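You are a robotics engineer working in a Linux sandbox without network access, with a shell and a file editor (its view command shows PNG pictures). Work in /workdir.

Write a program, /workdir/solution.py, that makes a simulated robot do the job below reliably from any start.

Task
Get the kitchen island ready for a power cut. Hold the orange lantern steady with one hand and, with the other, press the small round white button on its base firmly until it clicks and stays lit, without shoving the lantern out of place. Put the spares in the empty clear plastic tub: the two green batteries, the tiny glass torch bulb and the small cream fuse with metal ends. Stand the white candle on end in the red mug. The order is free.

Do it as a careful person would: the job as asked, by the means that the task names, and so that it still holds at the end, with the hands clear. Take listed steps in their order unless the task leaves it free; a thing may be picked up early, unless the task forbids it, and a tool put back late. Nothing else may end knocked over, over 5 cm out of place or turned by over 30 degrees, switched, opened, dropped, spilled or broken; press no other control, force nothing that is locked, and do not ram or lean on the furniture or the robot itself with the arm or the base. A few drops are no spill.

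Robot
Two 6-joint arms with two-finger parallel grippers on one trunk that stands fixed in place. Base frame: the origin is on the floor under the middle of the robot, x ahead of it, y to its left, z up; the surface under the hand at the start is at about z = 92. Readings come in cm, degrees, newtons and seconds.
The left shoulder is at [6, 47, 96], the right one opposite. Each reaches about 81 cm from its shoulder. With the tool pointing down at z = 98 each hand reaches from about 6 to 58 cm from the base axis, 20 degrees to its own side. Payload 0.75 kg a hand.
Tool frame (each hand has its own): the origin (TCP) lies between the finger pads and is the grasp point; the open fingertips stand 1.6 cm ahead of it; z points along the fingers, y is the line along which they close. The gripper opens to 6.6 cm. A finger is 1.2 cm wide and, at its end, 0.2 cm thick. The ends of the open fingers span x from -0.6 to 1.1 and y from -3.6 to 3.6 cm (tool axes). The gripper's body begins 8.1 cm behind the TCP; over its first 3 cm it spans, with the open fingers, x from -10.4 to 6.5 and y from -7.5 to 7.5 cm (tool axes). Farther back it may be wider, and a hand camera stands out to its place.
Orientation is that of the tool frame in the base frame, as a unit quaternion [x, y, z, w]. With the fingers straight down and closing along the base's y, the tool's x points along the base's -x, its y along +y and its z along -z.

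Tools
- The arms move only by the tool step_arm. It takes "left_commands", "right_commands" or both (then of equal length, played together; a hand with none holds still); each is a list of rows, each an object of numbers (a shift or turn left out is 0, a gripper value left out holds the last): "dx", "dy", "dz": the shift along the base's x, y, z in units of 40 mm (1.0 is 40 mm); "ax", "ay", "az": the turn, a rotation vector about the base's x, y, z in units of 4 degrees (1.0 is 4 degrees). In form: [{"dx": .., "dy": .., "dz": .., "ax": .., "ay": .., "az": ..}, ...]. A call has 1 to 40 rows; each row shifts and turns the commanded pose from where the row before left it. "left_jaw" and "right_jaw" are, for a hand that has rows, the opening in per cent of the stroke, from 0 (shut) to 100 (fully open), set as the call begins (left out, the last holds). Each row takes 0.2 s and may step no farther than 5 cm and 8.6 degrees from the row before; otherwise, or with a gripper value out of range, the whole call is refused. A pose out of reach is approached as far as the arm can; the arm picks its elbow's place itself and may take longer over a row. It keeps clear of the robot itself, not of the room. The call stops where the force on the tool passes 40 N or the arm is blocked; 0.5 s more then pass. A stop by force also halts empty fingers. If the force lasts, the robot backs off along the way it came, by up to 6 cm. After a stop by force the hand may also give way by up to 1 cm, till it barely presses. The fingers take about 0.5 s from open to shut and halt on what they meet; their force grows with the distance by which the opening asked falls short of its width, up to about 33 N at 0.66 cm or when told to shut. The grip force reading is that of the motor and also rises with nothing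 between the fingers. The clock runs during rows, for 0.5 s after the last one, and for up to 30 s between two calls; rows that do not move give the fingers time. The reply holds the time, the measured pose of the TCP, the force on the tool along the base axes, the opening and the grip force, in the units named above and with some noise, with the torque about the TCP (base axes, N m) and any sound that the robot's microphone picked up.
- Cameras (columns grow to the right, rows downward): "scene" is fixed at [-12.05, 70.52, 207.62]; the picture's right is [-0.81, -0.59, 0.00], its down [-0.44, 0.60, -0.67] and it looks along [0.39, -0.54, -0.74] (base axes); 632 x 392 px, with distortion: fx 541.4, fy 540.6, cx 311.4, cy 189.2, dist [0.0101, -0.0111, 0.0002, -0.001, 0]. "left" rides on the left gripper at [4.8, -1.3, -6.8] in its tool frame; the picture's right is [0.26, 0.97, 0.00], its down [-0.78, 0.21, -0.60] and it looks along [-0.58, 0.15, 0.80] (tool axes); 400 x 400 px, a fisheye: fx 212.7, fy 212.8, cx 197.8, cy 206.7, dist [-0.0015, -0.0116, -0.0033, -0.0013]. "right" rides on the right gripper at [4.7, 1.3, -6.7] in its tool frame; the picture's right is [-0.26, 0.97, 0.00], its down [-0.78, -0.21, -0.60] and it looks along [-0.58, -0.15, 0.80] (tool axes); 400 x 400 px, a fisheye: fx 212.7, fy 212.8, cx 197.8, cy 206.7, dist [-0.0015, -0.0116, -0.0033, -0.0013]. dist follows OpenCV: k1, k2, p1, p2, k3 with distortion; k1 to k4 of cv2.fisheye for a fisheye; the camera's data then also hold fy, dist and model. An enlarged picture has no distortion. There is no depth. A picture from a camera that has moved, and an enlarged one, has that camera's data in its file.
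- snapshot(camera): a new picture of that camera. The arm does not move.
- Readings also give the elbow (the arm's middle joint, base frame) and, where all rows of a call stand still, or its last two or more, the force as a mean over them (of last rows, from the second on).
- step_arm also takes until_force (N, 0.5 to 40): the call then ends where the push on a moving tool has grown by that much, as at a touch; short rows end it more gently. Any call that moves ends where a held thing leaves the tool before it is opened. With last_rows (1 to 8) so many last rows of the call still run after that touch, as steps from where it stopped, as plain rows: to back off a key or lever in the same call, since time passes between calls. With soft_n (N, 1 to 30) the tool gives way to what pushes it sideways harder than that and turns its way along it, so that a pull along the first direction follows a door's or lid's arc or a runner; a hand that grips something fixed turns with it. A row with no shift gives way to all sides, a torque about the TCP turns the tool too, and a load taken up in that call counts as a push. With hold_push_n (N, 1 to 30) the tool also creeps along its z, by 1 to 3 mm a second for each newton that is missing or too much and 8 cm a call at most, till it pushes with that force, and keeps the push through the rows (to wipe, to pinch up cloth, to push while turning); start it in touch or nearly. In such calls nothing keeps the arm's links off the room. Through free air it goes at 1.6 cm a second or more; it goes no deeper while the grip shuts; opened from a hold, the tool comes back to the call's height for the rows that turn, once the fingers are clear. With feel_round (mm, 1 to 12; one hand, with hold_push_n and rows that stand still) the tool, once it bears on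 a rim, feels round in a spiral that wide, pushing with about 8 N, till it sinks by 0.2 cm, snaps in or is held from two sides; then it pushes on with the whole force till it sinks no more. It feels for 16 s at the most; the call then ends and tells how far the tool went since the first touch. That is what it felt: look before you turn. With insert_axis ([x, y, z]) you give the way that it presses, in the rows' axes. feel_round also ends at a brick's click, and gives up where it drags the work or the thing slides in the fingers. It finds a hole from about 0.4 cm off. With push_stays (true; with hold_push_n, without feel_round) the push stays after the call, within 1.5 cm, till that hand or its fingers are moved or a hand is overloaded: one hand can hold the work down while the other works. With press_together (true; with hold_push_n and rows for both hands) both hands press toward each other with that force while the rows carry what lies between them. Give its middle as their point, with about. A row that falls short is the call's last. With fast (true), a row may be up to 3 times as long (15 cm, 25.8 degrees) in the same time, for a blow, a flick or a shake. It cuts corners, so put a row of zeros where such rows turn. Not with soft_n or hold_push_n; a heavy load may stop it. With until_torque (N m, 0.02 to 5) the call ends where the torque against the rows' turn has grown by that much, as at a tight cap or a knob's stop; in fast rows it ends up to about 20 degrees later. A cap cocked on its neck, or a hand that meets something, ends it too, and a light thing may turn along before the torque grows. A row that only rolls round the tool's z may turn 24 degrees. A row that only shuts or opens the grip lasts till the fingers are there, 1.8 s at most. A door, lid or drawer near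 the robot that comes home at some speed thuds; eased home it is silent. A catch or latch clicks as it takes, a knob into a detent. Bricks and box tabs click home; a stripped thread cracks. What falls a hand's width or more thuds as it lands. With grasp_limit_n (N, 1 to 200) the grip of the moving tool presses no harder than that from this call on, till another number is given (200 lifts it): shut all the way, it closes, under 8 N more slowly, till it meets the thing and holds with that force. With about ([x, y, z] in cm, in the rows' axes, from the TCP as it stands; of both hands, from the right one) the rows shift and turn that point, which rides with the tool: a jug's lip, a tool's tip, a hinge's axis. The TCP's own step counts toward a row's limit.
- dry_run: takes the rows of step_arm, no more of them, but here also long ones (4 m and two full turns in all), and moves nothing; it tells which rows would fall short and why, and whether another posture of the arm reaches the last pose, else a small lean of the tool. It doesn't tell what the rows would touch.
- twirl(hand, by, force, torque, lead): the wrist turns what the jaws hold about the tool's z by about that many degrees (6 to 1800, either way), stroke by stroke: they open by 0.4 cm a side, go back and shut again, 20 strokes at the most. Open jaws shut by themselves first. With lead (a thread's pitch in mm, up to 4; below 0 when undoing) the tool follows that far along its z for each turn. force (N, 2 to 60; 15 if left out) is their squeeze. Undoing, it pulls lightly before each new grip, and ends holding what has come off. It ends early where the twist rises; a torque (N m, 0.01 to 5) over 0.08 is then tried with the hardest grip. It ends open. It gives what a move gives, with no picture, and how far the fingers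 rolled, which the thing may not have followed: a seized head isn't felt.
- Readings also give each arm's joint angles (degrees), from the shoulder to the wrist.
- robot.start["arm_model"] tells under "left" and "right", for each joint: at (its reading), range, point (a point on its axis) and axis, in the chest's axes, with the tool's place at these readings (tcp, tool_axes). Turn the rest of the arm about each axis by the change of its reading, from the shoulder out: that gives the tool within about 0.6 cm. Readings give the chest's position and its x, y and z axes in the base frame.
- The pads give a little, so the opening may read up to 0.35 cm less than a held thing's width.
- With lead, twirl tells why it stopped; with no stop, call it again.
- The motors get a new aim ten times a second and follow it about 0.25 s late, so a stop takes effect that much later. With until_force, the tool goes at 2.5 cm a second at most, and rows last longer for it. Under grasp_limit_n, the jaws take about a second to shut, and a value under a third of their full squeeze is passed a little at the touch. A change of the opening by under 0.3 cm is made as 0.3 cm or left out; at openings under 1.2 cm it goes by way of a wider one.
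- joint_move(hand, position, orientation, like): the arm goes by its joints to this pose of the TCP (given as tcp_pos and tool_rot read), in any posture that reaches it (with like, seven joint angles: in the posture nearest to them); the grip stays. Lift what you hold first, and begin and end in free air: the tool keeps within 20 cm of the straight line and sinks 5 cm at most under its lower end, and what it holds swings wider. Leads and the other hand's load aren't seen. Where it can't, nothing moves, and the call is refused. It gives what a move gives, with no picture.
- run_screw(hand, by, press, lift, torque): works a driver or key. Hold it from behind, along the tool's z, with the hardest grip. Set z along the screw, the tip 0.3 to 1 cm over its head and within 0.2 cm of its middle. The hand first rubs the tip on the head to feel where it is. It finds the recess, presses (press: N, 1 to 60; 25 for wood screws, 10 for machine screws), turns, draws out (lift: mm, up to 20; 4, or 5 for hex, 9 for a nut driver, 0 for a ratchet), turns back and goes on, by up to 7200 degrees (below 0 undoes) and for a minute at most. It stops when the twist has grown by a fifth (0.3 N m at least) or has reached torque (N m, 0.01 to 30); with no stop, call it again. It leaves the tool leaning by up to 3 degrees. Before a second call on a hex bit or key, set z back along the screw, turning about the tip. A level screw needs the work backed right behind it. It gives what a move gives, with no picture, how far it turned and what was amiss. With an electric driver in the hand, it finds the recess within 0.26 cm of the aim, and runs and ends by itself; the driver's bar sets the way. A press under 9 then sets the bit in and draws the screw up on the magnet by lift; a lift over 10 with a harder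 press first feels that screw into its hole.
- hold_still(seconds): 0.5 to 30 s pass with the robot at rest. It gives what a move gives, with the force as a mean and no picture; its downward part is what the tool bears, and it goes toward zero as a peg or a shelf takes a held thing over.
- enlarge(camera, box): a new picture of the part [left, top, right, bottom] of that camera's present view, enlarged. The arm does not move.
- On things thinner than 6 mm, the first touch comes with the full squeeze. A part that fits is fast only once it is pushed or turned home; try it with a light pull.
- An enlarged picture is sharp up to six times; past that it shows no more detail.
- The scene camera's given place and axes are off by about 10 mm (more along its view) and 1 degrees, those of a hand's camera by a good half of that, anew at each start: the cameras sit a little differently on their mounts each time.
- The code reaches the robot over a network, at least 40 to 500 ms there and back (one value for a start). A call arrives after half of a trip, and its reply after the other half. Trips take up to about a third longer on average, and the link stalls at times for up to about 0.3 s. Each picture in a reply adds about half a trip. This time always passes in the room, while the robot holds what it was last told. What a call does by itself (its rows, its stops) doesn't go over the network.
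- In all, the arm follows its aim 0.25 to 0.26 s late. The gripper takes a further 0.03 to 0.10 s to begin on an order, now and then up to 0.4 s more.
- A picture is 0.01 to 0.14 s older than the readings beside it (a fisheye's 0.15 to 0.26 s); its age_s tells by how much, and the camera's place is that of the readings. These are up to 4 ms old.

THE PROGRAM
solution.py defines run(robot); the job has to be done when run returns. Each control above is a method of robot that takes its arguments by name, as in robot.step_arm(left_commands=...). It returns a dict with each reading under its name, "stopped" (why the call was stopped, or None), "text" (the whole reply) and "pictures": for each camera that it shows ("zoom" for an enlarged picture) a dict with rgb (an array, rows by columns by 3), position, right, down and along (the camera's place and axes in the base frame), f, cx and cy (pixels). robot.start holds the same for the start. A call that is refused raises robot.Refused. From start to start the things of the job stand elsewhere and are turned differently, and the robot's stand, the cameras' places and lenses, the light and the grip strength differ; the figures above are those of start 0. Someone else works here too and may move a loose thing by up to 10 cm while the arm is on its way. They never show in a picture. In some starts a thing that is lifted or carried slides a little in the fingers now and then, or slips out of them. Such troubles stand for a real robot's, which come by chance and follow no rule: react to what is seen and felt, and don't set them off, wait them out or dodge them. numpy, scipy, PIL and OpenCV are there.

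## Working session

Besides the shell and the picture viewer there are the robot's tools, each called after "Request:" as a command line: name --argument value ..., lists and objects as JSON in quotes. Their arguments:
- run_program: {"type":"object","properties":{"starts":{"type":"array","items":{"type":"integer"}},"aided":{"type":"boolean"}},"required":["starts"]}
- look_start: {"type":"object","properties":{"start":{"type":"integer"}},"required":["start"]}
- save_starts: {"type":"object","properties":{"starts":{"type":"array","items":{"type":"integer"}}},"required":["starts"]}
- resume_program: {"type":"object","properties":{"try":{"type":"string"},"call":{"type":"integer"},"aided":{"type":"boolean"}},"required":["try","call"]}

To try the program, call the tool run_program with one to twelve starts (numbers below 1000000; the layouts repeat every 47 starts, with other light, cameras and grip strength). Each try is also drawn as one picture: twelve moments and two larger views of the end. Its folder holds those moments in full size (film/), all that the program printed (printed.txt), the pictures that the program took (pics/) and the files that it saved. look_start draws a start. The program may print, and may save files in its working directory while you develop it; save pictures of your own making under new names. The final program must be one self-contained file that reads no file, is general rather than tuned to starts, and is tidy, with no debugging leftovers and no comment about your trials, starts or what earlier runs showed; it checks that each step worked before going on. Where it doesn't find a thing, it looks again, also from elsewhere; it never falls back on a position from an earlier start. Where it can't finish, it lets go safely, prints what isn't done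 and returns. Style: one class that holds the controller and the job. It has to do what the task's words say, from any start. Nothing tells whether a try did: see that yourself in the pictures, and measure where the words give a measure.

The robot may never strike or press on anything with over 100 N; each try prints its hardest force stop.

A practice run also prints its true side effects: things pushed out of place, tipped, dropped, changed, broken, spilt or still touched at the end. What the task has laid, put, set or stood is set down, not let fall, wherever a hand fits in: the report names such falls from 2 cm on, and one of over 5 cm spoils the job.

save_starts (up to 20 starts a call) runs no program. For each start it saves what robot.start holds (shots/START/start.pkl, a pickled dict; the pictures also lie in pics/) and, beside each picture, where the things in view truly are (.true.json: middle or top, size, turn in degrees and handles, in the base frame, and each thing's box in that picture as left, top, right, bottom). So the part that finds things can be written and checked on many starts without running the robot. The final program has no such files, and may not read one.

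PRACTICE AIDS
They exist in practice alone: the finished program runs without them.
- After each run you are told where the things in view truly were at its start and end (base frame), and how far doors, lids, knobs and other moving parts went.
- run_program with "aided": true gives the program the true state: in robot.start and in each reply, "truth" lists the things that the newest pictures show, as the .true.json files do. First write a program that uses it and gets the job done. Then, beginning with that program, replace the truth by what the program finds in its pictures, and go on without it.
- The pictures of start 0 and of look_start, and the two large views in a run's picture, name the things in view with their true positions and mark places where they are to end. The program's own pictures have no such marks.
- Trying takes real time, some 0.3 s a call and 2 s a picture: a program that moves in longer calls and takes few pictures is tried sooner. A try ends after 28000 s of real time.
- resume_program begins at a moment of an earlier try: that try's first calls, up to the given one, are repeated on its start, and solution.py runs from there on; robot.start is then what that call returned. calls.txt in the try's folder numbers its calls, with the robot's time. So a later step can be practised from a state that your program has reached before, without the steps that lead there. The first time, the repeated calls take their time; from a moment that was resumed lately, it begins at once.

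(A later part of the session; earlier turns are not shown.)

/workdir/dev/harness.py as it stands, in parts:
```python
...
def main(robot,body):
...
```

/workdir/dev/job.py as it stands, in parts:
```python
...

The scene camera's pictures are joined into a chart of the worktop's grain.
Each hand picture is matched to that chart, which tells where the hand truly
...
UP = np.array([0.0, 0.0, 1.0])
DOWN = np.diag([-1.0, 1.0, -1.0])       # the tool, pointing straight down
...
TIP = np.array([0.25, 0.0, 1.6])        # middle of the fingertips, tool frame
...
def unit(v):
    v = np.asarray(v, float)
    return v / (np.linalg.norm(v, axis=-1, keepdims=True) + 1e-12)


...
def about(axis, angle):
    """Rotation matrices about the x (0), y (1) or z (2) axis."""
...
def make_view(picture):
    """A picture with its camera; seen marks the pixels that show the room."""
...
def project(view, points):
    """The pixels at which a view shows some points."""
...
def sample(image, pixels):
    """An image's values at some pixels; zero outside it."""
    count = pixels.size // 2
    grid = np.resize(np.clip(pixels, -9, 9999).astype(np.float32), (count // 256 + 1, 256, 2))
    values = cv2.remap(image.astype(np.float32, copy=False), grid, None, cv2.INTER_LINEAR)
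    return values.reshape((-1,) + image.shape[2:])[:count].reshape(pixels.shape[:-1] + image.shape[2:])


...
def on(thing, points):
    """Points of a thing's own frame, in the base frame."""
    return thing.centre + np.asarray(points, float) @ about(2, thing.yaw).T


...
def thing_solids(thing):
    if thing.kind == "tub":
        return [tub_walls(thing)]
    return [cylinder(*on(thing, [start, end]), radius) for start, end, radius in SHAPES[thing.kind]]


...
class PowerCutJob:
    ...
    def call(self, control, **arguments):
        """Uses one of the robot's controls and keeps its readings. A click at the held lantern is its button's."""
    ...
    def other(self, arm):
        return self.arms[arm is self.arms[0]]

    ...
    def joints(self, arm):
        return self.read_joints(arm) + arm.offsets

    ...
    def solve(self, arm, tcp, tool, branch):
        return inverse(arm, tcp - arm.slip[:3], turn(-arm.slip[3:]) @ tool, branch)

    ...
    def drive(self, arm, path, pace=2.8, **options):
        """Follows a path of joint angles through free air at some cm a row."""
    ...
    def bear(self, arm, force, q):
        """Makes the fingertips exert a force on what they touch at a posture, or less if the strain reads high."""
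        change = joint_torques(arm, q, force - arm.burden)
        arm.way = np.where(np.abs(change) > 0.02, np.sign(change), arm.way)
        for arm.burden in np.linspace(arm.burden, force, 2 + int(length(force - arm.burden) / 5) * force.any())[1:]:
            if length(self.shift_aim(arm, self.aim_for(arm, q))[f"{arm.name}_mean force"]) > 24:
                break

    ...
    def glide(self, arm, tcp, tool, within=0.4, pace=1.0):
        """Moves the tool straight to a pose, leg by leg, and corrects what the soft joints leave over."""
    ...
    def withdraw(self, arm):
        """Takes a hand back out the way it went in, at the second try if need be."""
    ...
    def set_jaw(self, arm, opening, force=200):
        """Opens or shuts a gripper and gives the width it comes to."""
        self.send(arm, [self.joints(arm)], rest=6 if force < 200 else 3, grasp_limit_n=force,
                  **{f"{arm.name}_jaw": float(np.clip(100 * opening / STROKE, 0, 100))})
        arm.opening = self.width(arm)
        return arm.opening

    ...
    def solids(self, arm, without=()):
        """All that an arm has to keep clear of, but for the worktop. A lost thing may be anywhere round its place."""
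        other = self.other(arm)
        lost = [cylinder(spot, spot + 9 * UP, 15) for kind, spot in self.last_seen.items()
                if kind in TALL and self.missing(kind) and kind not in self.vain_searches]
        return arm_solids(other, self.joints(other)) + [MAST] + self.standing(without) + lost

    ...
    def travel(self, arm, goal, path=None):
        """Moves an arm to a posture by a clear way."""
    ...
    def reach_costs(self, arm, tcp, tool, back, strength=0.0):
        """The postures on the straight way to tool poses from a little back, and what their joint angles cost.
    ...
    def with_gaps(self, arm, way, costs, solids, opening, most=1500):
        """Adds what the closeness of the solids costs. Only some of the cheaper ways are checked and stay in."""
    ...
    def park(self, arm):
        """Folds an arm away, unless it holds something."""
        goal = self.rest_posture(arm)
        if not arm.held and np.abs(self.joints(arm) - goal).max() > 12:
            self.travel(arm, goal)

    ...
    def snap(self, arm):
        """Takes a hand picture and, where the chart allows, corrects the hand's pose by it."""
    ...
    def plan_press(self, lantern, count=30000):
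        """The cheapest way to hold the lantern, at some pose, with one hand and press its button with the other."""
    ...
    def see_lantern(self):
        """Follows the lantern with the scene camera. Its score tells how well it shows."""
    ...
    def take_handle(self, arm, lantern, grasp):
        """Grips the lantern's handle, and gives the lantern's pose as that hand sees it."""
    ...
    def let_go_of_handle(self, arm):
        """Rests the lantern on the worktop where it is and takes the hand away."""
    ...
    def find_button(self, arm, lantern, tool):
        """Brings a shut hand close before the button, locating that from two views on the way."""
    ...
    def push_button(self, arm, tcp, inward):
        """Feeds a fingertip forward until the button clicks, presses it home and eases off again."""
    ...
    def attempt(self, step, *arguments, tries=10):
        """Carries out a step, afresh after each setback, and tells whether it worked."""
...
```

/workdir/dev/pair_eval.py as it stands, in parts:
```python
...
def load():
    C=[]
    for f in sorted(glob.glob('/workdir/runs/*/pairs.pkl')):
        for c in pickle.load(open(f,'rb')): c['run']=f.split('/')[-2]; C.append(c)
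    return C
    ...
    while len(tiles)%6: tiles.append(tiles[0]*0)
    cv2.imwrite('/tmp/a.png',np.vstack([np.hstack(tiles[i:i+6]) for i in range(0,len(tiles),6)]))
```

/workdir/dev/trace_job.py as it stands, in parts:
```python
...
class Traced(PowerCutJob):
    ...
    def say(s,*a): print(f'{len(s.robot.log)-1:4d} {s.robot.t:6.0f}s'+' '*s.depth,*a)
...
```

View /workdir/runs/041_start321/film.png

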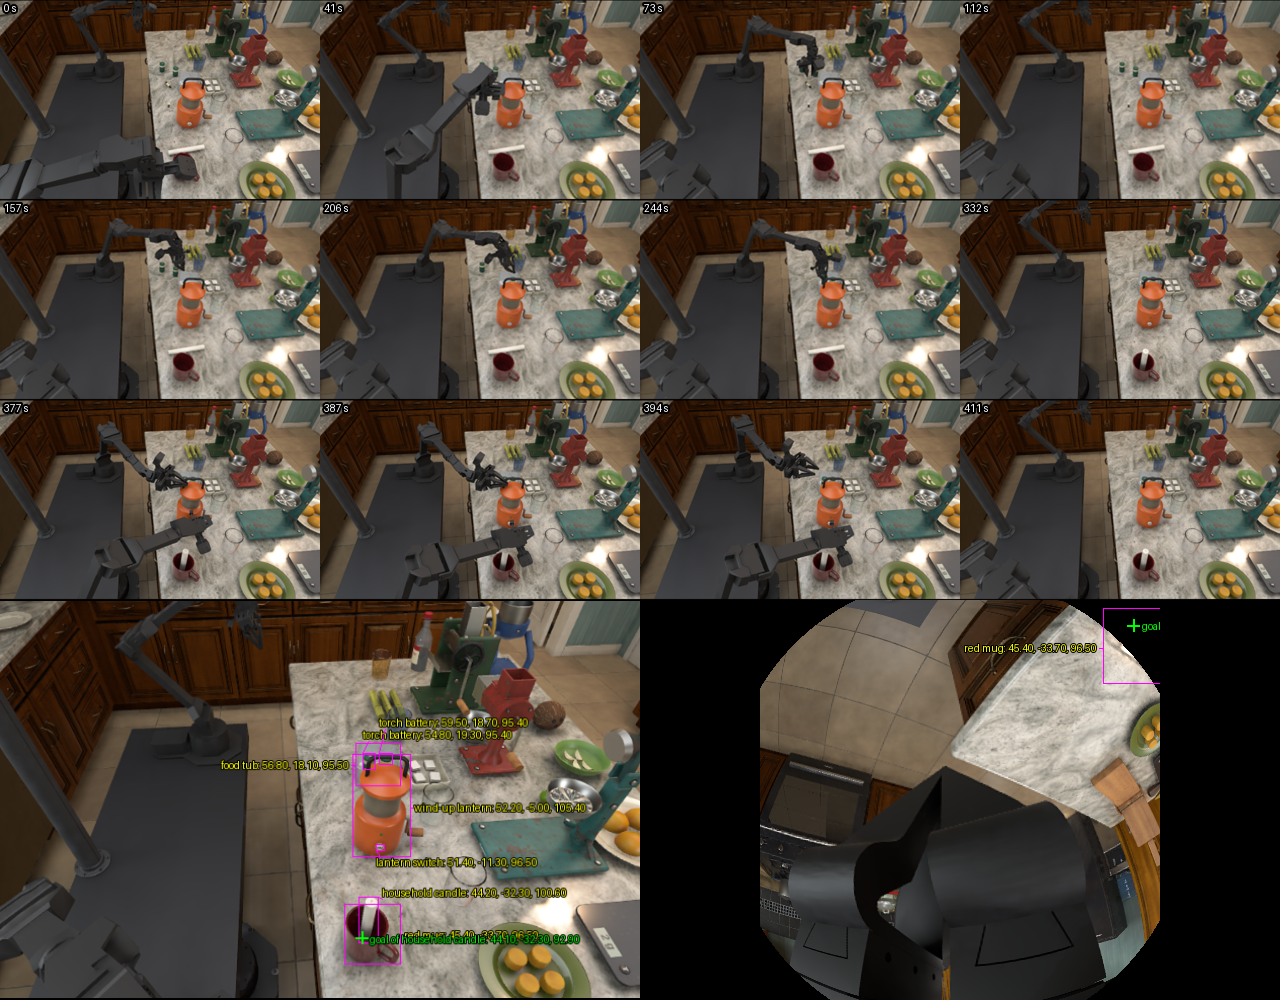

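```bash
cd /workdir; cat dev/exp_lantern1.py | head -70; cat dev/press.py dev/lan.py | head -50; ls runs | awk -F_ '{print $1}' | uniq | tr '\n' ' '; ls *.md *.txt notes* 2>/dev/null; python3 - <<'E'
import pickle
log=pickle.load(open('runs/041_start328/log.pkl','rb'))
for i in (600,607,609,611,613,615,618,628,629):
    m,k,r=log[i]; print(i,m,r.get('time'),[t for t in r.get('truth',[]) if 'lantern' in t['name'] and 'crank' not in t['name']])
print(log[606][2]['text'])
E
```

```text
import sys; sys.path.insert(0,'/workdir/dev')
from job import *
import harness, pickle, aid
class J(PowerCutJob):
    def find_lantern(s,scene):
        s.things=aid.from_truth(s.robot.start['truth']); s.lantern=[t for t in s.things if t.kind=='lantern'][0]
    def tell(s,what=''):
        r=s.call('snapshot',camera='scene'); T=r['truth']
        print('  truth',what,[(t['centre'],t.get('yaw'),t.get('tilt')) for t in T if 'lantern' in t['name'] and 'crank' not in t['name']], [ {k:v for k,v in t.items() if k not in('name','centre')} for t in T if 'switch' in t['name']])
    def exp(s):
        L=s.lantern; rnd=s.random; best=None
        normal=heading(L.yaw-90); button=on(L,BUTTON)
        for holder in s.arms:
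            presser=s.other(holder); n=1500
            tools=about(2,L.yaw)@about(0,rnd.uniform(-90,90,n))@about(1,rnd.uniform(-70,70,n))@DOWN@about(2,180*rnd.integers(0,2,n))
            tcp=on(L,[0,0,BAR])-0.3*tools[...,2]
            q,pre,cost=s.assess(holder,tcp,tools,-5*tools[...,2],s.solids(holder),4.0); i=cost.argmin()
            if not np.isfinite(cost[i]): continue
            z=unit(-normal+rnd.normal(0,0.5,(n,3))); z=z[z@-normal>0.57]; pt=frame(z,rnd.normal(size=z.shape)); ptcp=button-pt@TIP
            solids=s.solids(presser,[L])+[eased(x,button) for x in thing_solids(L)]+arm_solids(holder,q[i])
            q2,pre2,c2=s.assess(presser,ptcp,pt,3*normal,solids,0); c2=c2+2*(1+z@normal); j=c2.argmin()
            print(holder.name,cost[i],c2[j],q[i],q2[j],z[j]@normal)
            if np.isfinite(c2[j]) and (best is None or cost[i]+c2[j]<best[0]): best=(cost[i]+c2[j],holder,tcp[i],tools[i],pre[i],ptcp[j],pt[j],pre2[j])
        _,holder,tcp,tool,pre,ptcp,pt,pre2=best; presser=s.other(holder)
        print('tool',tool)
        s.set_jaw(holder,4.0); s.travel(holder,pre); v=s.snap(holder); print('reg',v.points is not None)
        s.glide(holder,tcp,tool); s.snap(holder); print('width',s.set_jaw(holder,0)); s.tell('gripped')
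        p0=s.pose(holder)[0]
        for k in range(8):
            s.nudge(holder,0.4*UP); print('lift',0.4*(k+1),s.pose(holder)[0]-p0,s.force(holder),s.width(holder))
        s.tell('lifted')
        for k in range(8):
            s.nudge(holder,-0.4*UP); print('lower',3.2-0.4*(k+1),s.pose(holder)[0]-p0,s.force(holder))
        s.tell('down')
        s.set_jaw(presser,0); s.travel(presser,pre2); v=s.snap(presser); print('reg',v.points is not None)
        s.glide(presser,ptcp+0.5*normal,pt); v=s.snap(presser); print('reg',v.points is not None)
        for k in range(8):
            s.nudge(holder,-0.4*UP); print('push',0.4*(k+1),s.pose(holder)[0]-p0,s.force(holder))
            if s.force(holder)[2]>22: break
        s.tell('pushed')
        for k in range(20):
            r=s.nudge(presser,-0.25*normal); print('press',0.25*(k+1),(s.pose(presser)[0]-ptcp)@about(2,L.yaw),s.force(presser)@about(2,L.yaw),s.pose(holder)[0]-p0,s.force(holder))
            if 'click' in r['text'] or r['stopped'] or (s.pose(presser)[0]-ptcp)@normal<-2.0: print(list(r),r['text'][:900]); break
        s.tell('pressed')
        s.nudge(presser,3*normal);s.nudge(presser,3*normal); s.snap(presser); s.tell('released')
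        s.nudge(holder,2*UP); s.set_jaw(holder,4.0); s.glide(holder,tcp-6*tool[:,2],tool); s.tell('end')
        s.scene_view(on(L,[[0,0,0],[0,0,26]]))
def body(robot):
    j=J(robot); j.survey()
    print('scene',j.scene_error,'edge',j.edge,[(a.lens_error,a.offsets,a.slip) for a in j.arms])
    for v in j.views: v.cues={}
    pickle.dump(dict(views=j.views,chart=j.chart.astype(np.float16),edge=j.edge,arms=j.arms,scene_error=j.scene_error),open('survey.pkl','wb'))
    j.exp()
def run(robot): harness.main(robot,body)
import sys,re,glob
for run in sorted(sum([glob.glob('/workdir/runs/'+a+'*') for a in sys.argv[1:]],[])):
    out=[];pos=[]
    for l in open(run+'/log.txt').read().splitlines():
        m=re.search(r'push \[(.*?)\] F \[(.*?)\] heard (\S+)(.*)',l)
        if m:
            sw=re.findall(r'([-\d.e]+)\]$',m.group(4).strip())
            if sw: out.append(sw[0]+('*' if m.group(3)!='None' else ''))
        if ' push [' in l or 'find_button' in l:
            p=re.findall(r'\(\[([-\d.]+), ([-\d.]+), ([-\d.]+)\], ([-\d.]+), (\S+?)\)',l)
            if p: pos.append([float(x) for x in p[0]])
    d=max([((p[0]-pos[0][0])**2+(p[1]-pos[0][1])**2)**.5 for p in pos] or [0]); tilt=max([p[4] for p in pos] or [0])
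    print(run.split('/')[-1][4:],' '.join(out),f'| moved {d:.1f} tilt {tilt}')
import sys,re,glob,pickle,numpy as np
for run in sorted(sum([glob.glob('/workdir/runs/'+a+'*') for a in sys.argv[1:]],[])):
    txt=open(run+'/log.txt').read(); txt=txt[txt.find('light_lantern'):]
    P=np.array([[float(x) for x in p] for p in re.findall(r'\(\[([-\d.]+), ([-\d.]+), ([-\d.]+)\], ([-\d.]+), (\S+?)\)',txt)])
    if not len(P): continue
    n=int(run.split('start')[-1]); d=np.hypot(*(P[:,:2]-P[0,:2]).T); a=np.abs((P[:,3]-P[0,3]+180)%360-180)
    pp=re.findall(r'pressing_pose (.*)',txt); pl=re.findall(r'plan_press (none|\w+ [\d.]+)',txt)
    print(f'{n:4d} L{n%47:2d} max shift {d.max():.1f} lift {P[:,2].max()-P[0,2]:.1f} turn {a.max():3.0f} tilt {P[:,4].max():.0f} strokes {txt.count(" stroke ")} | {pp[0] if pp else ""} | {pl[:3]}')
002 004 005 006 007 008 009 010 011 012 013 014 015 016 017 018 019 020 021 022 023 024 025 026 027 028 029 030 031 032 033 034 035 036 037 038 039 040 041 600 snapshot None [{'name': 'wind-up lantern', 'centre': [53.8, -11.1, 105.5], 'size': [12.0, 12.0, 26.8], 'yaw': -124.0, 'tilt': 1, 'foot_top_z': [92.0, 119.0], 'handles': [[53.7, -11.1, 118.2]]}, {'name': 'lantern switch', 'centre': [48.6, -7.5, 96.5], 'handles': [[48.3, -7.3, 96.5]], 'moves': 'slides', 'axis': [0.83, -0.55, 0.0], 'now': -0.0, 'shut_open': [0.0, 0.4]}]
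607 snapshot None [{'name': 'wind-up lantern', 'centre': [53.9, -11.1, 105.5], 'size': [12.0, 12.0, 26.8], 'yaw': -124.0, 'tilt': 0, 'foot_top_z': [92.0, 118.9], 'handles': [[53.8, -11.1, 118.2]]}, {'name': 'lantern switch', 'centre': [48.8, -7.6, 96.5], 'handles': [[48.5, -7.5, 96.5]], 'moves': 'slides', 'axis': [0.83, -0.55, 0.0], 'now': 0.2, 'shut_open': [0.0, 0.4]}]
609 snapshot None [{'name': 'wind-up lantern', 'centre': [53.9, -11.1, 105.5], 'size': [12.0, 12.0, 26.8], 'yaw': -124.0, 'tilt': 0, 'foot_top_z': [92.0, 118.9], 'handles': [[53.8, -11.1, 118.2]]}, {'name': 'lantern switch', 'centre': [48.9, -7.7, 96.5], 'handles': [[48.6, -7.5, 96.5]], 'moves': 'slides', 'axis': [0.83, -0.55, 0.0], 'now': 0.34, 'shut_open': [0.0, 0.4]}]
611 snapshot None [{'name': 'wind-up lantern', 'centre': [53.9, -11.1, 105.5], 'size': [12.0, 12.0, 26.8], 'yaw': -124.0, 'tilt': 0, 'foot_top_z': [92.0, 118.9], 'handles': [[53.8, -11.1, 118.2]]}, {'name': 'lantern switch', 'centre': [49.0, -7.8, 96.5], 'handles': [[48.7, -7.6, 96.5]], 'moves': 'slides', 'axis': [0.83, -0.56, 0.0], 'now': 0.4, 'shut_open': [0.0, 0.4]}]
613 snapshot None [{'name': 'wind-up lantern', 'centre': [54.0, -11.2, 105.4], 'size': [12.0, 12.0, 26.8], 'yaw': -125.0, 'tilt': 0, 'foot_top_z': [92.0, 118.9], 'handles': [[54.0, -11.2, 118.2]]}, {'name': 'lantern switch', 'centre': [49.2, -7.8, 96.5], 'handles': [[48.9, -7.6, 96.5]], 'moves': 'slides', 'axis': [0.82, -0.58, 0.0], 'now': 0.4, 'shut_open': [0.0, 0.4]}]
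615 snapshot None [{'name': 'wind-up lantern', 'centre': [54.0, -11.2, 105.4], 'size': [12.0, 12.0, 26.8], 'yaw': -125.0, 'tilt': 0, 'foot_top_z': [92.0, 118.8], 'handles': [[54.0, -11.2, 118.2]]}, {'name': 'lantern switch', 'centre': [49.2, -7.7, 96.5], 'handles': [[48.9, -7.5, 96.5]], 'moves': 'slides', 'axis': [0.81, -0.58, 0.0], 'now': 0.36, 'shut_open': [0.0, 0.4]}]
618 snapshot None [{'name': 'wind-up lantern', 'centre': [54.0, -11.2, 105.4], 'size': [12.0, 12.0, 26.8], 'yaw': -125.0, 'tilt': 0, 'foot_top_z': [92.0, 118.8], 'handles': [[54.0, -11.2, 118.2]]}, {'name': 'lantern switch', 'centre': [48.9, -7.5, 96.5], 'handles': [[48.6, -7.3, 96.5]], 'moves': 'slides', 'axis': [0.81, -0.58, 0.0], 'now': -0.0, 'shut_open': [0.0, 0.4]}]
628 snapshot None [{'name': 'wind-up lantern', 'centre': [54.0, -11.2, 105.4], 'size': [12.0, 12.0, 26.8], 'yaw': -125.0, 'tilt': 0, 'foot_top_z': [92.0, 118.8], 'handles': [[54.0, -11.2, 118.2]]}, {'name': 'lantern switch', 'centre': [48.9, -7.5, 96.5], 'handles': [[48.6, -7.3, 96.5]], 'moves': 'slides', 'axis': [0.81, -0.58, 0.0], 'now': -0.0, 'shut_open': [0.0, 0.4]}]
629 enlarge None [{'name': 'wind-up lantern', 'centre': [54.0, -11.2, 105.4], 'size': [12.0, 12.0, 26.8], 'yaw': -125.0, 'tilt': 0, 'foot_top_z': [92.0, 118.8], 'handles': [[54.0, -11.2, 118.2]]}, {'name': 'lantern switch', 'centre': [48.9, -7.5, 96.5], 'handles': [[48.6, -7.3, 96.5]], 'moves': 'slides', 'axis': [0.81, -0.58, 0.0], 'now': -0.0, 'shut_open': [0.0, 0.4]}]
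time: 1095.8
left_tcp_pos: [47.01, -7.72, 97.48]
left_tool_rot: [0.821, 0.14, 0.422, 0.359]
left_ft_force: [-12.2, 17.5, 2.3]
left_mean force: [-12.1, 17.08, 1.83]
left_ft_torque: [0.1, -0.17, 0.34]
left_width: 0.0
left_finger_force: 0.1
left_joint angles: [60.9, 39.3, 0.0, 70.7, -79.2, 28.2, -39.6]
left_elbow: [17.52, 26.41, 115.39]
right_tcp_pos: [52.49, -13.34, 118.04]
right_tool_rot: [0.736, 0.37, 0.486, -0.29]
right_ft_force: [-0.7, -1.7, 16.9]
right_mean force: [-1.4, -1.96, 17.05]
right_ft_torque: [0.33, -0.13, -0.19]
right_width: 0.97
right_finger_force: 32.9
right_joint angles: [26.2, 9.1, 0.0, 79.9, 52.4, 37.6, 126.1]
right_elbow: [15.51, -42.3, 124.7]
left joints allow a turn about the tool's z of: [130.0, -210.0]
chest position: [-0.02, 0.02, 96.0]
chest axes: [[1.0, 0.0, 0.0002], [0.0, 1.0, -0.0002], [-0.0002, 0.0002, 1.0]]
heard: click
stops so far: 7, the hardest at 40 N
```

```bash
cd /workdir; cat > dev/litshow.py <<'E'
import sys,pickle,glob; sys.path.insert(0,'/workdir/dev')
from job import *
rows=[]
for run in sys.argv[1:]:
    log=pickle.load(open(f'/workdir/runs/{run}/log.pkl','rb'))
    c=[i for i,(m,k,r) in enumerate(log) if 'click' in str(r.get('heard'))][0]
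    idx=[i for i,(m,k,r) in enumerate(log) if m=='snapshot' and 'scene' in r.get('pictures',{})]
    pick=[i for i in idx if i<c][-1:]+[i for i in idx if i>c][:8]+idx[-1:]
    tiles=[]
    for i in pick:
        r=log[i][2]; v=make_view(r['pictures']['scene']); T=r['truth']
        L=[t for t in T if 'wind-up' in t['name']]; S=[t for t in T if 'switch' in t['name']]
        if L: cen=np.array(L[0]['centre'])
        x,y=project(v,cen).astype(int); im=cv2.copyMakeBorder(v.rgb,60,60,60,60,0)[y+5:y+115,x+20:x+100][...,::-1]
        im=cv2.resize(im,None,fx=2,fy=2,interpolation=cv2.INTER_CUBIC); cv2.putText(im,f"{i} sw {S[0]['now'] if S else '?'}",(2,14),0,0.5,(0,255,0),1); tiles.append(im)
    while len(tiles)<10: tiles.append(tiles[0]*0)
    rows.append(np.hstack(tiles))
cv2.imwrite('/tmp/a.png',np.vstack(rows))
E
python3 dev/litshow.py 041_start328 041_start321 041_start320 041_start326 041_start329
```

```text
(no output)
```

View /tmp/a.png

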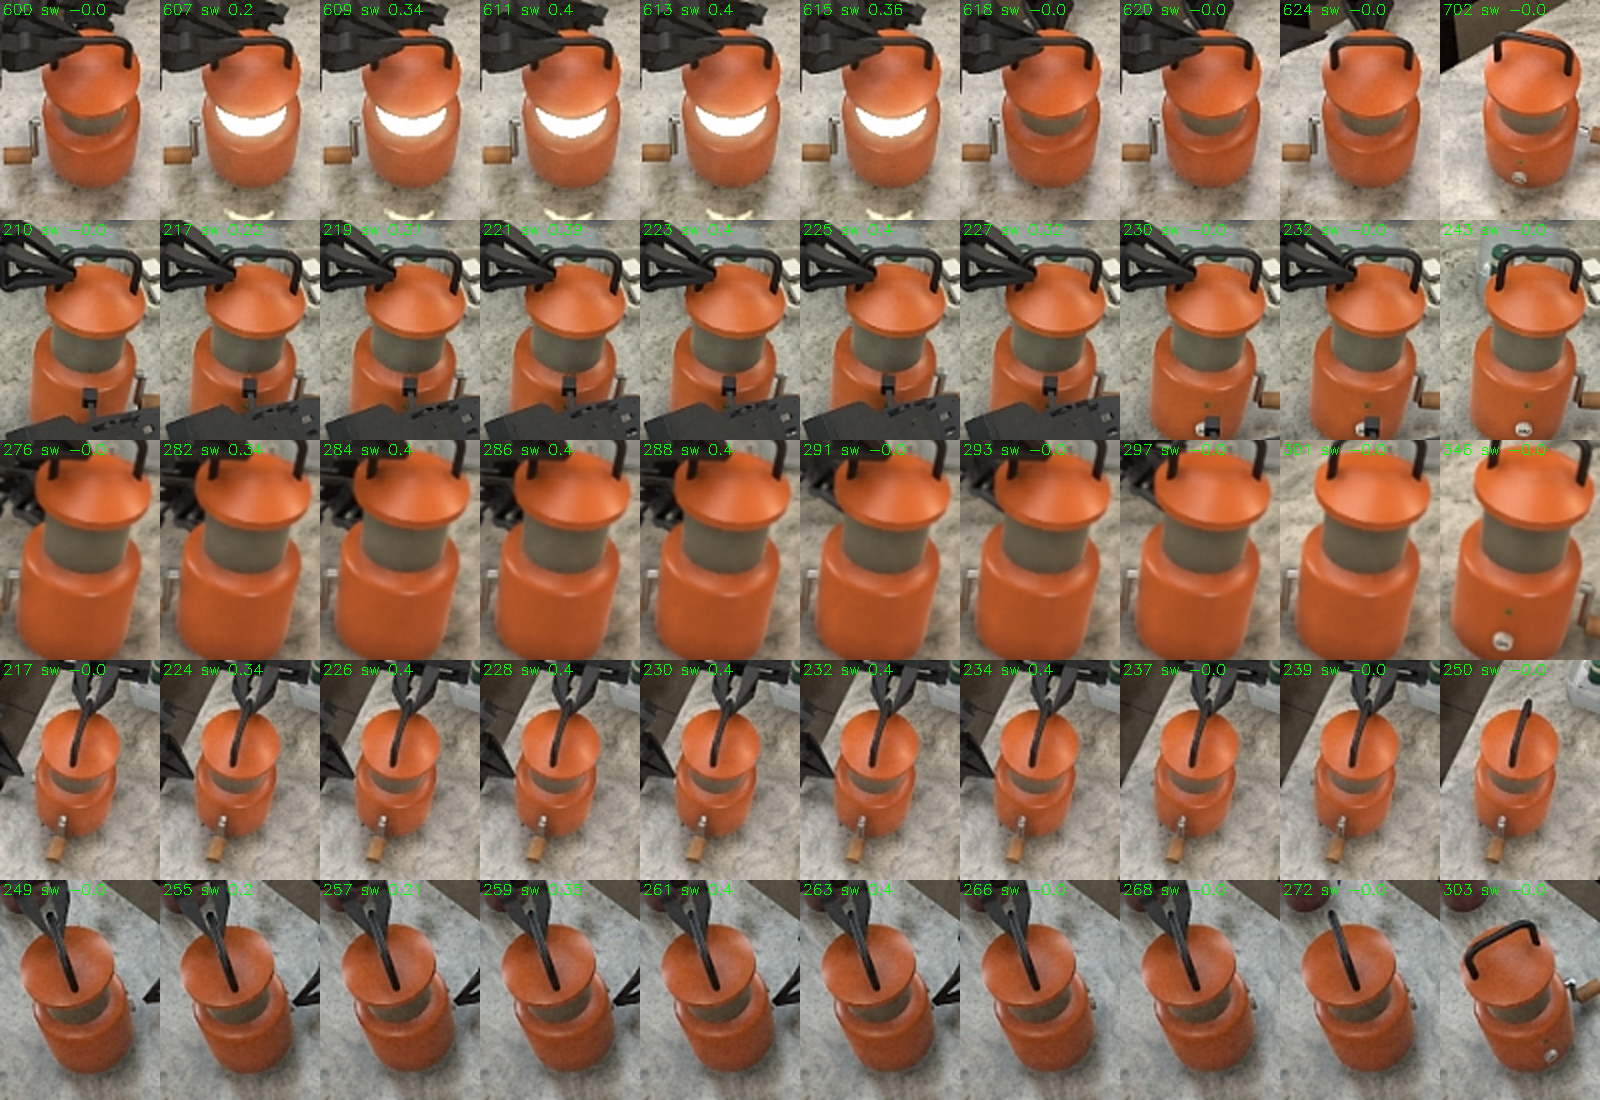

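```bash
cd /workdir; cat > dev/glow.py <<'E'
import sys,pickle,glob,os; sys.path.insert(0,'/workdir/dev')
from job import *
for f in sorted(glob.glob('/workdir/runs/*/log.pkl')):
    try: log=pickle.load(open(f,'rb'))
    except Exception as e: continue
    cl=[i for i,(m,k,r) in enumerate(log) if 'click' in str(r.get('heard') or r.get('text',''))[-200:]]
    if not cl: continue
    out=[]; t=0; crank=0; cen=None
    for i,(m,k,r) in enumerate(log):
        t=r.get('time',t)
        if i in cl: out.append(f'CLICK@{t:.0f}')
        for x in r.get('truth',[]):
            if x['name']=='lantern crank' and r.get('pictures'): crank=max(crank,abs(x['now']))
            if 'wind-up' in x['name'] and r.get('pictures'): cen=np.array(x['centre'])
        if i>cl[0] and m=='snapshot' and 'scene' in r.get('pictures',{}) and cen is not None:
            v=make_view(r['pictures']['scene']); d=unit((v.position-cen)*[1,1,0])
            p=project(v,np.array([cen+4*d+[0,0,z] for z in (-1,0,1)])); out.append(f'{sample(v.rgb,p).min(1).max():.0f}')
    print(f.split('/')[-2],'crank',crank,' '.join(out[:14]),flush=True)
E
ls runs/*/log.pkl | wc -l; du -sh runs; python3 dev/glow.py > /tmp/glow.txt; wc -l /tmp/glow.txt; head -30 /tmp/glow.txt; echo; grep -E " 2[0-9][0-9]( |$)" /tmp/glow.txt; awk '$3>1' /tmp/glow.txt
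```

```text
168
19G	runs
117 /tmp/glow.txt
009_start1 crank 0 CLICK@91 69 69 65
010_start1 crank 0 CLICK@91 68 CLICK@94 69 68 70 77 67 70 77
012_start18 crank 0.1 CLICK@77 92 87 87 88 90 91 89 90 90 88 89 91 91
016_start0 crank 1.4 CLICK@182 54 55 55 56 55 56 52 54 57 56 57 52 54
016_start4 crank 0 CLICK@169 59 59 57 58 55 57 56 58 57 57 55 58 59
017_start0 crank 1.3 CLICK@229
018_start14 crank 0.2 CLICK@570 51 51 51 51 51 51 52 51 51 52 52 52 51
018_start4 crank 0 CLICK@426 55 60 57 54 60 60 57 55 54 50 53 61 66
019_start1 crank 0 CLICK@402 66 67 67 67 67 67 64 64 65 64 65 64 65
019_start11 crank 0.7 CLICK@449 46 45 46 47 46 45 47 50 50 51
019_start14 crank 0 CLICK@773 49 49 50 48 49 48 49 48 49 50 50 49 48
020_start1 crank 0 CLICK@473 68 68 69 69 69 69 68 69 68 70
020_start25 crank 0 CLICK@412 72 71 69 70 64 66 68 65 67 69
020_start6 crank 1.9 CLICK@528 46 48 49 46 48 47 47 46 51 50 49 45 48
020_start9 crank 0.1 CLICK@479 61 62 63 62 61 62 62 63 65 65 67 61 61
022_start12 crank 0 CLICK@462 68 67 67 66 66 67 65 67 67 67 68 66 67
022_start15 crank 0 CLICK@422 40 40 39 38 40 39 42 42 41 40 41 41
022_start26 crank 0 CLICK@534 52 53 49 49 46 51 48 50 50 51 53 53 55
022_start29 crank 0.4 CLICK@815 62 62 64 64 64 65 65 65 67 63 65 62 59
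022_start31 crank 0 CLICK@413 38 38 38 37 36 37 38 38 39 37 38 40 38
022_start7 crank 0.8 CLICK@504 52 52 53 53 52 54 52 52 53 55 56 55 64
023_start10 crank 0.1 CLICK@124 93 90 90 89 88 94 93 95 94 94 93 95
023_start13 crank 0.3 CLICK@136 86 85 77 84 80 85 81 85 91 92
023_start29 crank 0.1 CLICK@110 29 27 27 29 31 30 32 65 70 71
023_start9 crank 0 CLICK@103 63 65 65 65 65 64 64 65 65 64 64 64 66
024_start14 crank 0 CLICK@473 45 47 46 46 47 49 48 49 48 46 48 45 46
024_start16 crank 0 CLICK@496 47 47 48 47 49 49 49 51 54 53 51 48 48
024_start17 crank 0.1 CLICK@423 66 65 65 64 65 66 65 66 66 66 64 64 65
024_start21 crank 0.1 CLICK@539 64 69 65 64 65 69 71 66 74 74 80 64 65
024_start49 crank 0.1 CLICK@478 71 68 69 68 70 67 70 67 79 68 67 82 82

016_start0 crank 1.4 CLICK@182 54 55 55 56 55 56 52 54 57 56 57 52 54
017_start0 crank 1.3 CLICK@229
020_start6 crank 1.9 CLICK@528 46 48 49 46 48 47 47 46 51 50 49 45 48
027_start191 crank 1.5 CLICK@534 53 54 53 53 54 54 53 53 53 53 55 56 54
032_start35 crank 1.6 CLICK@444 69 66 71 63 67 70 64 67 69 67 65 67 70
041_start328 crank 39.5 CLICK@1096 107 107 111 109 110 47 51 53 58 41 41 59 54
```

```bash
cd /workdir; python3 - <<'E'
import pickle
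log=pickle.load(open('runs/041_start329/log.pkl','rb'))
print([t for t in log[0][2]['truth'] if 'lantern' in t['name']])
log=pickle.load(open('runs/041_start328/log.pkl','rb')); t=0; last=None
for i,(m,k,r) in enumerate(log):
    t=r.get('time',t)
    c=[x['now'] for x in r.get('truth',[]) if x['name']=='lantern crank']
    if c and c!=last: print(i,t,c); last=c
    if 600<i<622: print(i,m,t,r.get('heard'))
E
grep -n "pressing_pose" runs/041_start32[459]/log.txt runs/0[23]*_start*/log.txt 2>/dev/null | awk '{print $1,$5,$7}' | grep -E ",(-?1[5-8][0-9])\) " | head -20
```

```text
[{'name': 'wind-up lantern', 'centre': [50.4, -5.7, 105.4], 'size': [12.0, 12.0, 26.8], 'yaw': 166.0, 'tilt': 0, 'foot_top_z': [92.0, 118.8], 'handles': [[50.4, -5.7, 118.2]]}, {'name': 'lantern switch', 'centre': [52.0, 0.5, 96.5], 'handles': [[52.0, 0.8, 96.5]], 'moves': 'slides', 'axis': [-0.25, -0.97, 0.0], 'now': -0.0, 'shut_open': [0.0, 0.4]}, {'name': 'lantern crank', 'centre': [41.8, -3.5, 95.5], 'handles': [[41.2, -3.4, 94.6]], 'moves': 'turns', 'axis': [0.97, -0.25, 0.0], 'pivot': [44.5, -4.2, 99.8], 'now': 0.0, 'shut_open': [0.0, 360.0]}]
12 11.4 [0.0]
284 516.4 [0.4]
285 525.0 [0.6]
286 525.9 [-26.2]
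288 528.9 [-39.5]
292 535.7 [-39.4]
294 538.3 [-39.3]
295 542.2 [-39.0]
298 547.0 [-38.9]
313 590.8 [-38.8]
316 601.1 [-38.6]
317 608.3 [-38.5]
319 610.0 [-38.4]
336 631.7 [-38.3]
338 640.4 [-38.2]
339 649.0 [-38.0]
340 650.9 [-37.9]
360 677.3 [-37.8]
363 687.6 [-37.6]
364 694.8 [-37.5]
366 696.5 [-37.4]
384 719.9 [-36.3]
386 721.6 [-36.2]
391 727.6 [-36.1]
409 761.4 [-35.9]
411 763.0 [-35.8]
435 807.7 [-35.6]
459 848.1 [-33.7]
461 856.6 [-33.6]
462 858.2 [-33.5]
466 861.4 [-33.4]
483 896.4 [-32.5]
488 904.4 [-32.4]
506 930.7 [-30.8]
508 937.3 [-30.7]
509 938.9 [-30.6]
515 944.9 [-30.5]
519 950.2 [-30.4]
524 955.0 [-30.3]
543 1001.7 [-29.3]
545 1003.7 [-29.2]
548 1011.1 [-29.1]
567 1036.7 [-29.0]
570 1042.4 [-28.9]
589 1071.7 [-27.9]
591 1078.7 [-27.8]
593 1081.9 [-27.7]
601 1088.3 [-27.6]
601 step_arm 1088.3 None
602 step_arm 1089.5 None
603 step_arm 1091.1 None
604 step_arm 1092.7 None
605 1094.2 [-27.5]
605 step_arm 1094.2 None
606 step_arm 1095.8 click
607 snapshot 1095.8 None
608 step_arm 1097.5 None
609 snapshot 1097.5 None
610 step_arm 1099.2 None
611 snapshot 1099.2 None
612 1100.9 [-27.4]
612 step_arm 1100.9 None
613 snapshot 1100.9 None
614 step_arm 1102.6 None
615 snapshot 1102.6 None
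616 step_arm 1105.1 None
617 1106.5 [-27.3]
617 step_arm 1106.5 None
618 snapshot 1106.5 None
619 step_arm 1108.2 None
620 snapshot 1108.2 None
621 step_arm 1109.7 None
642 1149.4 [-27.1]
643 1155.0 [-27.0]
663 1179.1 [-26.9]
666 1189.3 [-26.8]
667 1196.3 [-26.7]
671 1199.5 [-26.6]
689 1230.2 [-26.4]
runs/041_start324/log.txt:176: lantern(49.7,-4.2,0.0,156) lantern(49.7,-4.2,0.0,225)
runs/041_start325/log.txt:159: lantern(49.7,-0.6,0.0,164) lantern(49.7,-0.6,0.0,234)
runs/041_start329/log.txt:153: lantern(51.1,-6.8,0.0,165) lantern(51.1,-6.8,0.0,243)
runs/022_start31/log.txt:143: lantern(55.7,-5.5,0.0,-174) lantern(54.6,-4.1,0.0,232)
runs/022_start7/log.txt:151: lantern(61.3,8.9,0.0,177) lantern(59.2,9.0,0.0,281)
runs/024_start14/log.txt:151: lantern(58.2,-26.3,0.0,177) lantern(45.3,-23.5,0.0,243)
runs/025_start105/log.txt:166: lantern(55.3,-4.5,0.0,-175) lantern(55.3,-4.5,0.0,-175)
runs/025_start121/log.txt:141: lantern(53.2,-18.0,0.0,172) lantern(53.2,-18.0,0.0,207)
runs/025_start121/log.txt:164: lantern(53.2,-18.7,0.0,177) lantern(53.2,-18.0,0.0,216)
runs/025_start122/log.txt:153: lantern(49.2,-10.7,0.0,-176) lantern(49.2,-10.7,0.0,-176)
runs/025_start97/log.txt:143: lantern(55.5,-4.0,0.0,175) lantern(55.5,-4.0,0.0,234)
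runs/026_start141/log.txt:160: lantern(52.0,-6.2,0.0,166) lantern(52.0,-6.2,0.0,243)
runs/026_start174/log.txt:143: lantern(56.5,-4.3,0.0,-173) lantern(56.5,-4.3,0.0,-173)
runs/027_start191/log.txt:163: lantern(55.5,-4.1,0.0,176) lantern(54.6,-2.5,0.0,227)
runs/027_start195/log.txt:154: lantern(61.4,8.9,0.0,178) lantern(61.4,8.9,0.0,178)
runs/027_start202/log.txt:186: lantern(57.2,-24.9,0.0,152) lantern(45.9,-25.2,0.0,226)
runs/028_start188/log.txt:170: lantern(51.1,-6.5,0.0,166) lantern(51.1,-6.5,0.0,243)
runs/028_start199/log.txt:140: lantern(56.3,-4.2,0.0,-173) lantern(56.3,-4.2,0.0,-173)
runs/028_start202/log.txt:149: lantern(58.0,-26.5,0.0,177) lantern(50.7,-20.3,0.0,245)
runs/029_start215/log.txt:159: lantern(53.1,-17.7,0.0,173) lantern(53.1,-17.7,0.0,216)
```

```bash
cd /workdir; cat > dev/exp_crank.py <<'E'
"""Practice only: charges the lantern by its crank, to see whether the usual press latches."""
import sys,shutil; sys.path.insert(0,'/workdir/dev')
import trace_job, harness, job
from job import *
class T(trace_job.Traced):
    def watch(s,tag):
        r=s.call('snapshot',camera='scene'); v=make_view(r['pictures']['scene']); L=[t for t in s.raw if 'wind-up' in t['name']][0]; cen=np.array(L['centre']); d=unit((v.position-cen)*[1,1,0])
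        p=project(v,np.array([cen+4*d+[0,0,z] for z in np.arange(-2,4,.5)])); s.say('WATCH',tag,'glow',sample(v.rgb,p).min(1).max().round(),[(t['name'][8:],t['now']) for t in s.raw if t['name'] in('lantern crank','lantern switch')])
    def exp(s):
        L=s.see_lantern(); plan=s.plan_press(L); presser,holder=plan.presser,s.other(plan.presser)
        s.take_handle(holder,L,plan.grasp); s.bear(holder,-12*UP,holder.held.posture)
        full=L.centre[1]>-8
        angles=np.r_[np.arange(0,721,15)] if full else np.r_[np.arange(0,91,15),np.arange(75,-1,-15)]
        n=3000; R=about(2,L.yaw); tools=R@about(0,s.random.normal(0,8,n))@about(1,s.random.uniform(35,70,n))@about(2,s.random.uniform(-40,40,n))@DOWN@about(2,180*s.random.integers(0,2,n))
        tools=about(2,s.random.uniform(-45,45,n))@tools
        knob=lambda a: on(L,[9.9,5.2*np.sin(np.radians(a)),7.8-5.2*np.cos(np.radians(a))])
        best=np.zeros(n); solids=s.solids(presser,[L])+thing_solids(L)[:7]
        for a in (0,90,180,270):
            way,c=s.reach_costs(presser,knob(a)+tools@(np.array([0,0,.9])-TIP),tools,-5*tools[...,2]); best+=s.with_gaps(presser,way,c,solids,4.0,most=n)
            if a==0: way0=way
        best+=8*np.abs((R[:,0]@tools)[:,1])
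        i=best.argmin(); tool=tools[i]; off=tool@(np.array([0,0,.9])-TIP); s.say('knob grasp',best[i],tool[:,2],tool[:,1])
        s.set_jaw(presser,4.0); s.travel(presser,way0[-1,i]); s.snap(presser); s.glide(presser,knob(0)+off,tool,0.2); s.set_jaw(presser,0,8); s.watch('gripped')
        for k in range(0,len(angles)-1,6):
            path=s.solve(presser,np.array([knob(a)+off for a in angles[k+1:k+7]]),np.array([tool]*6),np.sign(s.joints(presser)[4])); s.drive(presser,path,pace=1.0); s.watch('wound')
        s.set_jaw(presser,4.0); s.glide(presser,knob(0)+off-6*tool[:,2],tool,0.8); s.set_jaw(presser,0); s.watch('let go')
        s.travel(presser,plan.posture); s.push_button(presser,*s.find_button(presser,L,plan.tool)); s.watch('eased'); s.withdraw(presser); s.watch('withdrawn')
        s.let_go_of_handle(holder); s.watch('clear'); s.park(presser); s.park(holder)
        for k in range(12): s.watch('later'); s.call('hold_still',seconds=3+3*k)
def body(robot):
    s=T(robot); s.attempt(s.survey); s.attempt(s.exp,tries=1)
def run(robot):
    shutil.copy('/workdir/dev/job.py','job.py'); harness.main(robot,body)
E
cp dev/exp_crank.py solution.py
```

```text
(no output)
```

Request:
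run_program --starts '[122,105]' --aided true

```text
start 122: the program ran to its end; ended at 97 s after 46 calls; force stops 0; side effects: lantern is still touched; picture: runs/042_start122/film.png
truly, at the start (base frame, cm): wind-up lantern middle [48.6, -10.5, 105.4], turned -177.0 degrees; lantern switch middle [48.3, -4.2, 96.5], slid to -0.0 (shut 0.0, open 0.4); torch battery middle [36.9, 39.1, 95.0], turned -169.0 degrees; food tub middle [49.7, 20.5, 95.5], turned -177.0 degrees; torch battery middle [54.0, 31.2, 95.0], turned -139.0 degrees; torch bulb middle [47.1, 11.2, 92.6], turned -51.0 degrees; cartridge fuse middle [31.4, 24.4, 92.7], turned -152.0 degrees; household candle middle [34.2, -6.7, 93.0], turned 164.0 degrees; red mug middle [44.9, -33.2, 96.5], turned 9.0 degrees; lantern crank middle [39.7, -10.9, 95.5], turned to 0.0 degrees (shut 0.0, open 360.0); island gadget cupboard right drawer middle [46.8, -51.7, 76.8], slid to 0.0 (shut 0.0, open 30.0); coconut piece middle [63.7, 19.3, 93.1], turned 96.0 degrees; coconut piece middle [63.7, 24.7, 93.1], turned 105.0 degrees; fried plantain piece middle [67.6, -38.4, 93.9], turned 90.0 degrees; juice glass middle [63.0, 5.0, 96.8], turned 90.0 degrees
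truly, at the end (base frame, cm): wind-up lantern middle [48.6, -10.5, 105.4], turned -177.0 degrees; lantern switch middle [48.3, -4.2, 96.5], slid to -0.0 (shut 0.0, open 0.4); torch battery middle [36.9, 39.1, 95.0], turned -169.0 degrees; food tub middle [49.7, 20.5, 95.5], turned -177.0 degrees; torch battery middle [54.0, 31.2, 95.0], turned -139.0 degrees; torch bulb middle [47.1, 11.2, 92.6], turned -51.0 degrees; cartridge fuse middle [31.4, 24.4, 92.7], turned -152.0 degrees; household candle middle [34.2, -6.7, 93.0], turned 164.0 degrees; red mug middle [44.9, -33.2, 96.5], turned 9.0 degrees; lantern crank middle [39.7, -11.0, 95.5], turned to -0.0 degrees (shut 0.0, open 360.0); juice glass middle [62.0, -18.0, 96.8], turned 90.0 degrees; juice glass middle [63.0, 5.0, 96.8], turned 90.0 degrees; fried plantain piece middle [67.6, -33.6, 93.9], turned 90.0 degrees; island gadget cupboard left drawer middle [46.8, -10.4, 76.8], slid to 0.0 (shut 0.0, open 30.0); fried plantain piece middle [72.4, -33.6, 93.9], turned 90.0 degrees; fried plantain piece middle [67.6, -38.4, 93.9], turned 90.0 degrees
truly, parts that move: lantern switch slides from 0 (shut) to 4 (open) mm: -0 at the start, -0 to -0 on the way, -0 at the end; lantern crank turns from 0 (shut) to 360 (open) degrees: 0 at the start, 0 to 0 on the way, -0 at the end; island gadget cupboard right drawer slides from 0 (shut) to 300 (open) mm: 0 at the start, 0 to 0 on the way, 0 at the end; island bowl cupboard right drawer slides from 0 (shut) to 300 (open) mm: 0 at the start, 0 to 0 on the way, 0 at the end; island gadget cupboard left drawer slides from 0 (shut) to 300 (open) mm: 0 at the start, 0 to 0 on the way, 0 at the end

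start 105: the program ran to its end; ended at 101 s after 64 calls; force stops 1, the hardest at 40 N; side effects: lantern crank was changed; lantern is still touched; lantern crank is still touched; picture: runs/042_start105/film.png
truly, at the start (base frame, cm): wind-up lantern middle [55.1, -4.6, 105.4], turned -174.0 degrees; lantern switch middle [54.4, 1.7, 96.5], slid to -0.0 (shut 0.0, open 0.4); torch battery middle [39.6, 40.2, 95.0], turned 127.0 degrees; food tub middle [57.6, 27.0, 95.5], turned -3.0 degrees; torch battery middle [48.9, 49.4, 95.0], turned -168.0 degrees; torch bulb middle [47.4, 8.7, 92.6], turned -69.0 degrees; cartridge fuse middle [46.5, 27.9, 92.7], turned 27.0 degrees; household candle middle [40.2, -9.3, 93.0], turned -12.0 degrees; red mug middle [54.4, -29.3, 96.5], turned 108.0 degrees; lantern crank middle [46.3, -5.6, 95.5], turned to 0.0 degrees (shut 0.0, open 360.0); island gadget cupboard right drawer middle [51.8, -46.6, 76.8], slid to 0.0 (shut 0.0, open 30.0)
truly, at the end (base frame, cm): wind-up lantern middle [55.4, -5.2, 105.5], turned -177.0 degrees; lantern switch middle [55.1, 1.3, 96.7], slid to -0.0 (shut 0.0, open 0.4); torch battery middle [39.6, 40.2, 95.0], turned 127.0 degrees; food tub middle [57.6, 27.0, 95.5], turned -3.0 degrees; torch battery middle [48.9, 49.4, 95.0], turned -168.0 degrees; torch bulb middle [47.4, 8.7, 92.6], turned -69.0 degrees; cartridge fuse middle [46.5, 27.9, 92.7], turned 27.0 degrees; household candle middle [40.2, -9.3, 93.0], turned -12.0 degrees; red mug middle [54.4, -29.3, 96.5], turned 108.0 degrees; lantern crank middle [46.6, -7.4, 96.0], turned to -26.8 degrees (shut 0.0, open 360.0); juice glass middle [67.0, -13.0, 96.8], turned 90.0 degrees; juice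 glass middle [68.0, 10.0, 96.8], turned 90.0 degrees; fried plantain piece middle [72.6, -28.6, 93.9], turned 90.0 degrees; fried plantain piece middle [72.6, -33.4, 93.9], turned 90.0 degrees; side plate middle [75.0, -31.0, 93.0], turned 90.0 degrees; fried plantain piece middle [77.4, -28.6, 93.9], turned 90.0 degrees
truly, parts that move: lantern switch slides from 0 (shut) to 4 (open) mm: -0 at the start, -0 to -0 on the way, -0 at the end; lantern crank turns from 0 (shut) to 360 (open) degrees: 0 at the start, -27.5 to 2.2 on the way, -26.8 at the end; island gadget cupboard right drawer slides from 0 (shut) to 300 (open) mm: 0 at the start, 0 to 0 on the way, 0 at the end; island gadget cupboard left drawer slides from 0 (shut) to 300 (open) mm: 0 at the start, 0 to 0 on the way, 0 at the end
```

```bash
cd /workdir; cp dev/final_v1.py solution.py; for n in 122 105; do echo "== $n"; grep -E "WATCH|SETBACK|SOUND|knob|Error|push \[" runs/042_start$n/log.txt | cut -c1-150; done
```

```text
== 122
  32     66s plan_press left 3.4 push [ 0.5  -0.55  0.67] q [-42.  26.  83. -29.  26. -57.] hold z [-0.95 -0.   -0.3 ] q [  57.   11.   80.  -69.   55
  45     93s knob grasp inf [ 0.85 -0.17 -0.5 ] [0.48 0.65 0.6 ]
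  46     96s SETBACK the left arm has no clear way
== 105
  31     57s plan_press left 4.4 push [ 0.34 -0.48  0.8 ] q [-28.  29.  87. -84.  31.  24.] hold z [-0.97 -0.23  0.09] q [  56.   22.   83. -112.   47
  46     79s knob grasp inf [ 0.77 -0.43 -0.47] [ 0.45  0.89 -0.07]
  53     94s WATCH gripped glow 64.0 [('switch', -0.0), ('crank', 2.2)]
  55     96s WATCH wound glow 62.0 [('switch', -0.0), ('crank', -27.5)]
  57     96s WATCH wound glow 59.0 [('switch', -0.0), ('crank', -27.5)]
  59     98s WATCH wound glow 60.0 [('switch', -0.0), ('crank', -25.2)]
  61     99s WATCH wound glow 58.0 [('switch', -0.0), ('crank', -25.1)]
  63    100s WATCH wound glow 60.0 [('switch', -0.0), ('crank', -24.9)]
  64    102s SETBACK the left arm was stopped: stopped in row 4 (left hand): the force on the tool passed its limit at 40 N (the readings are from aft
```

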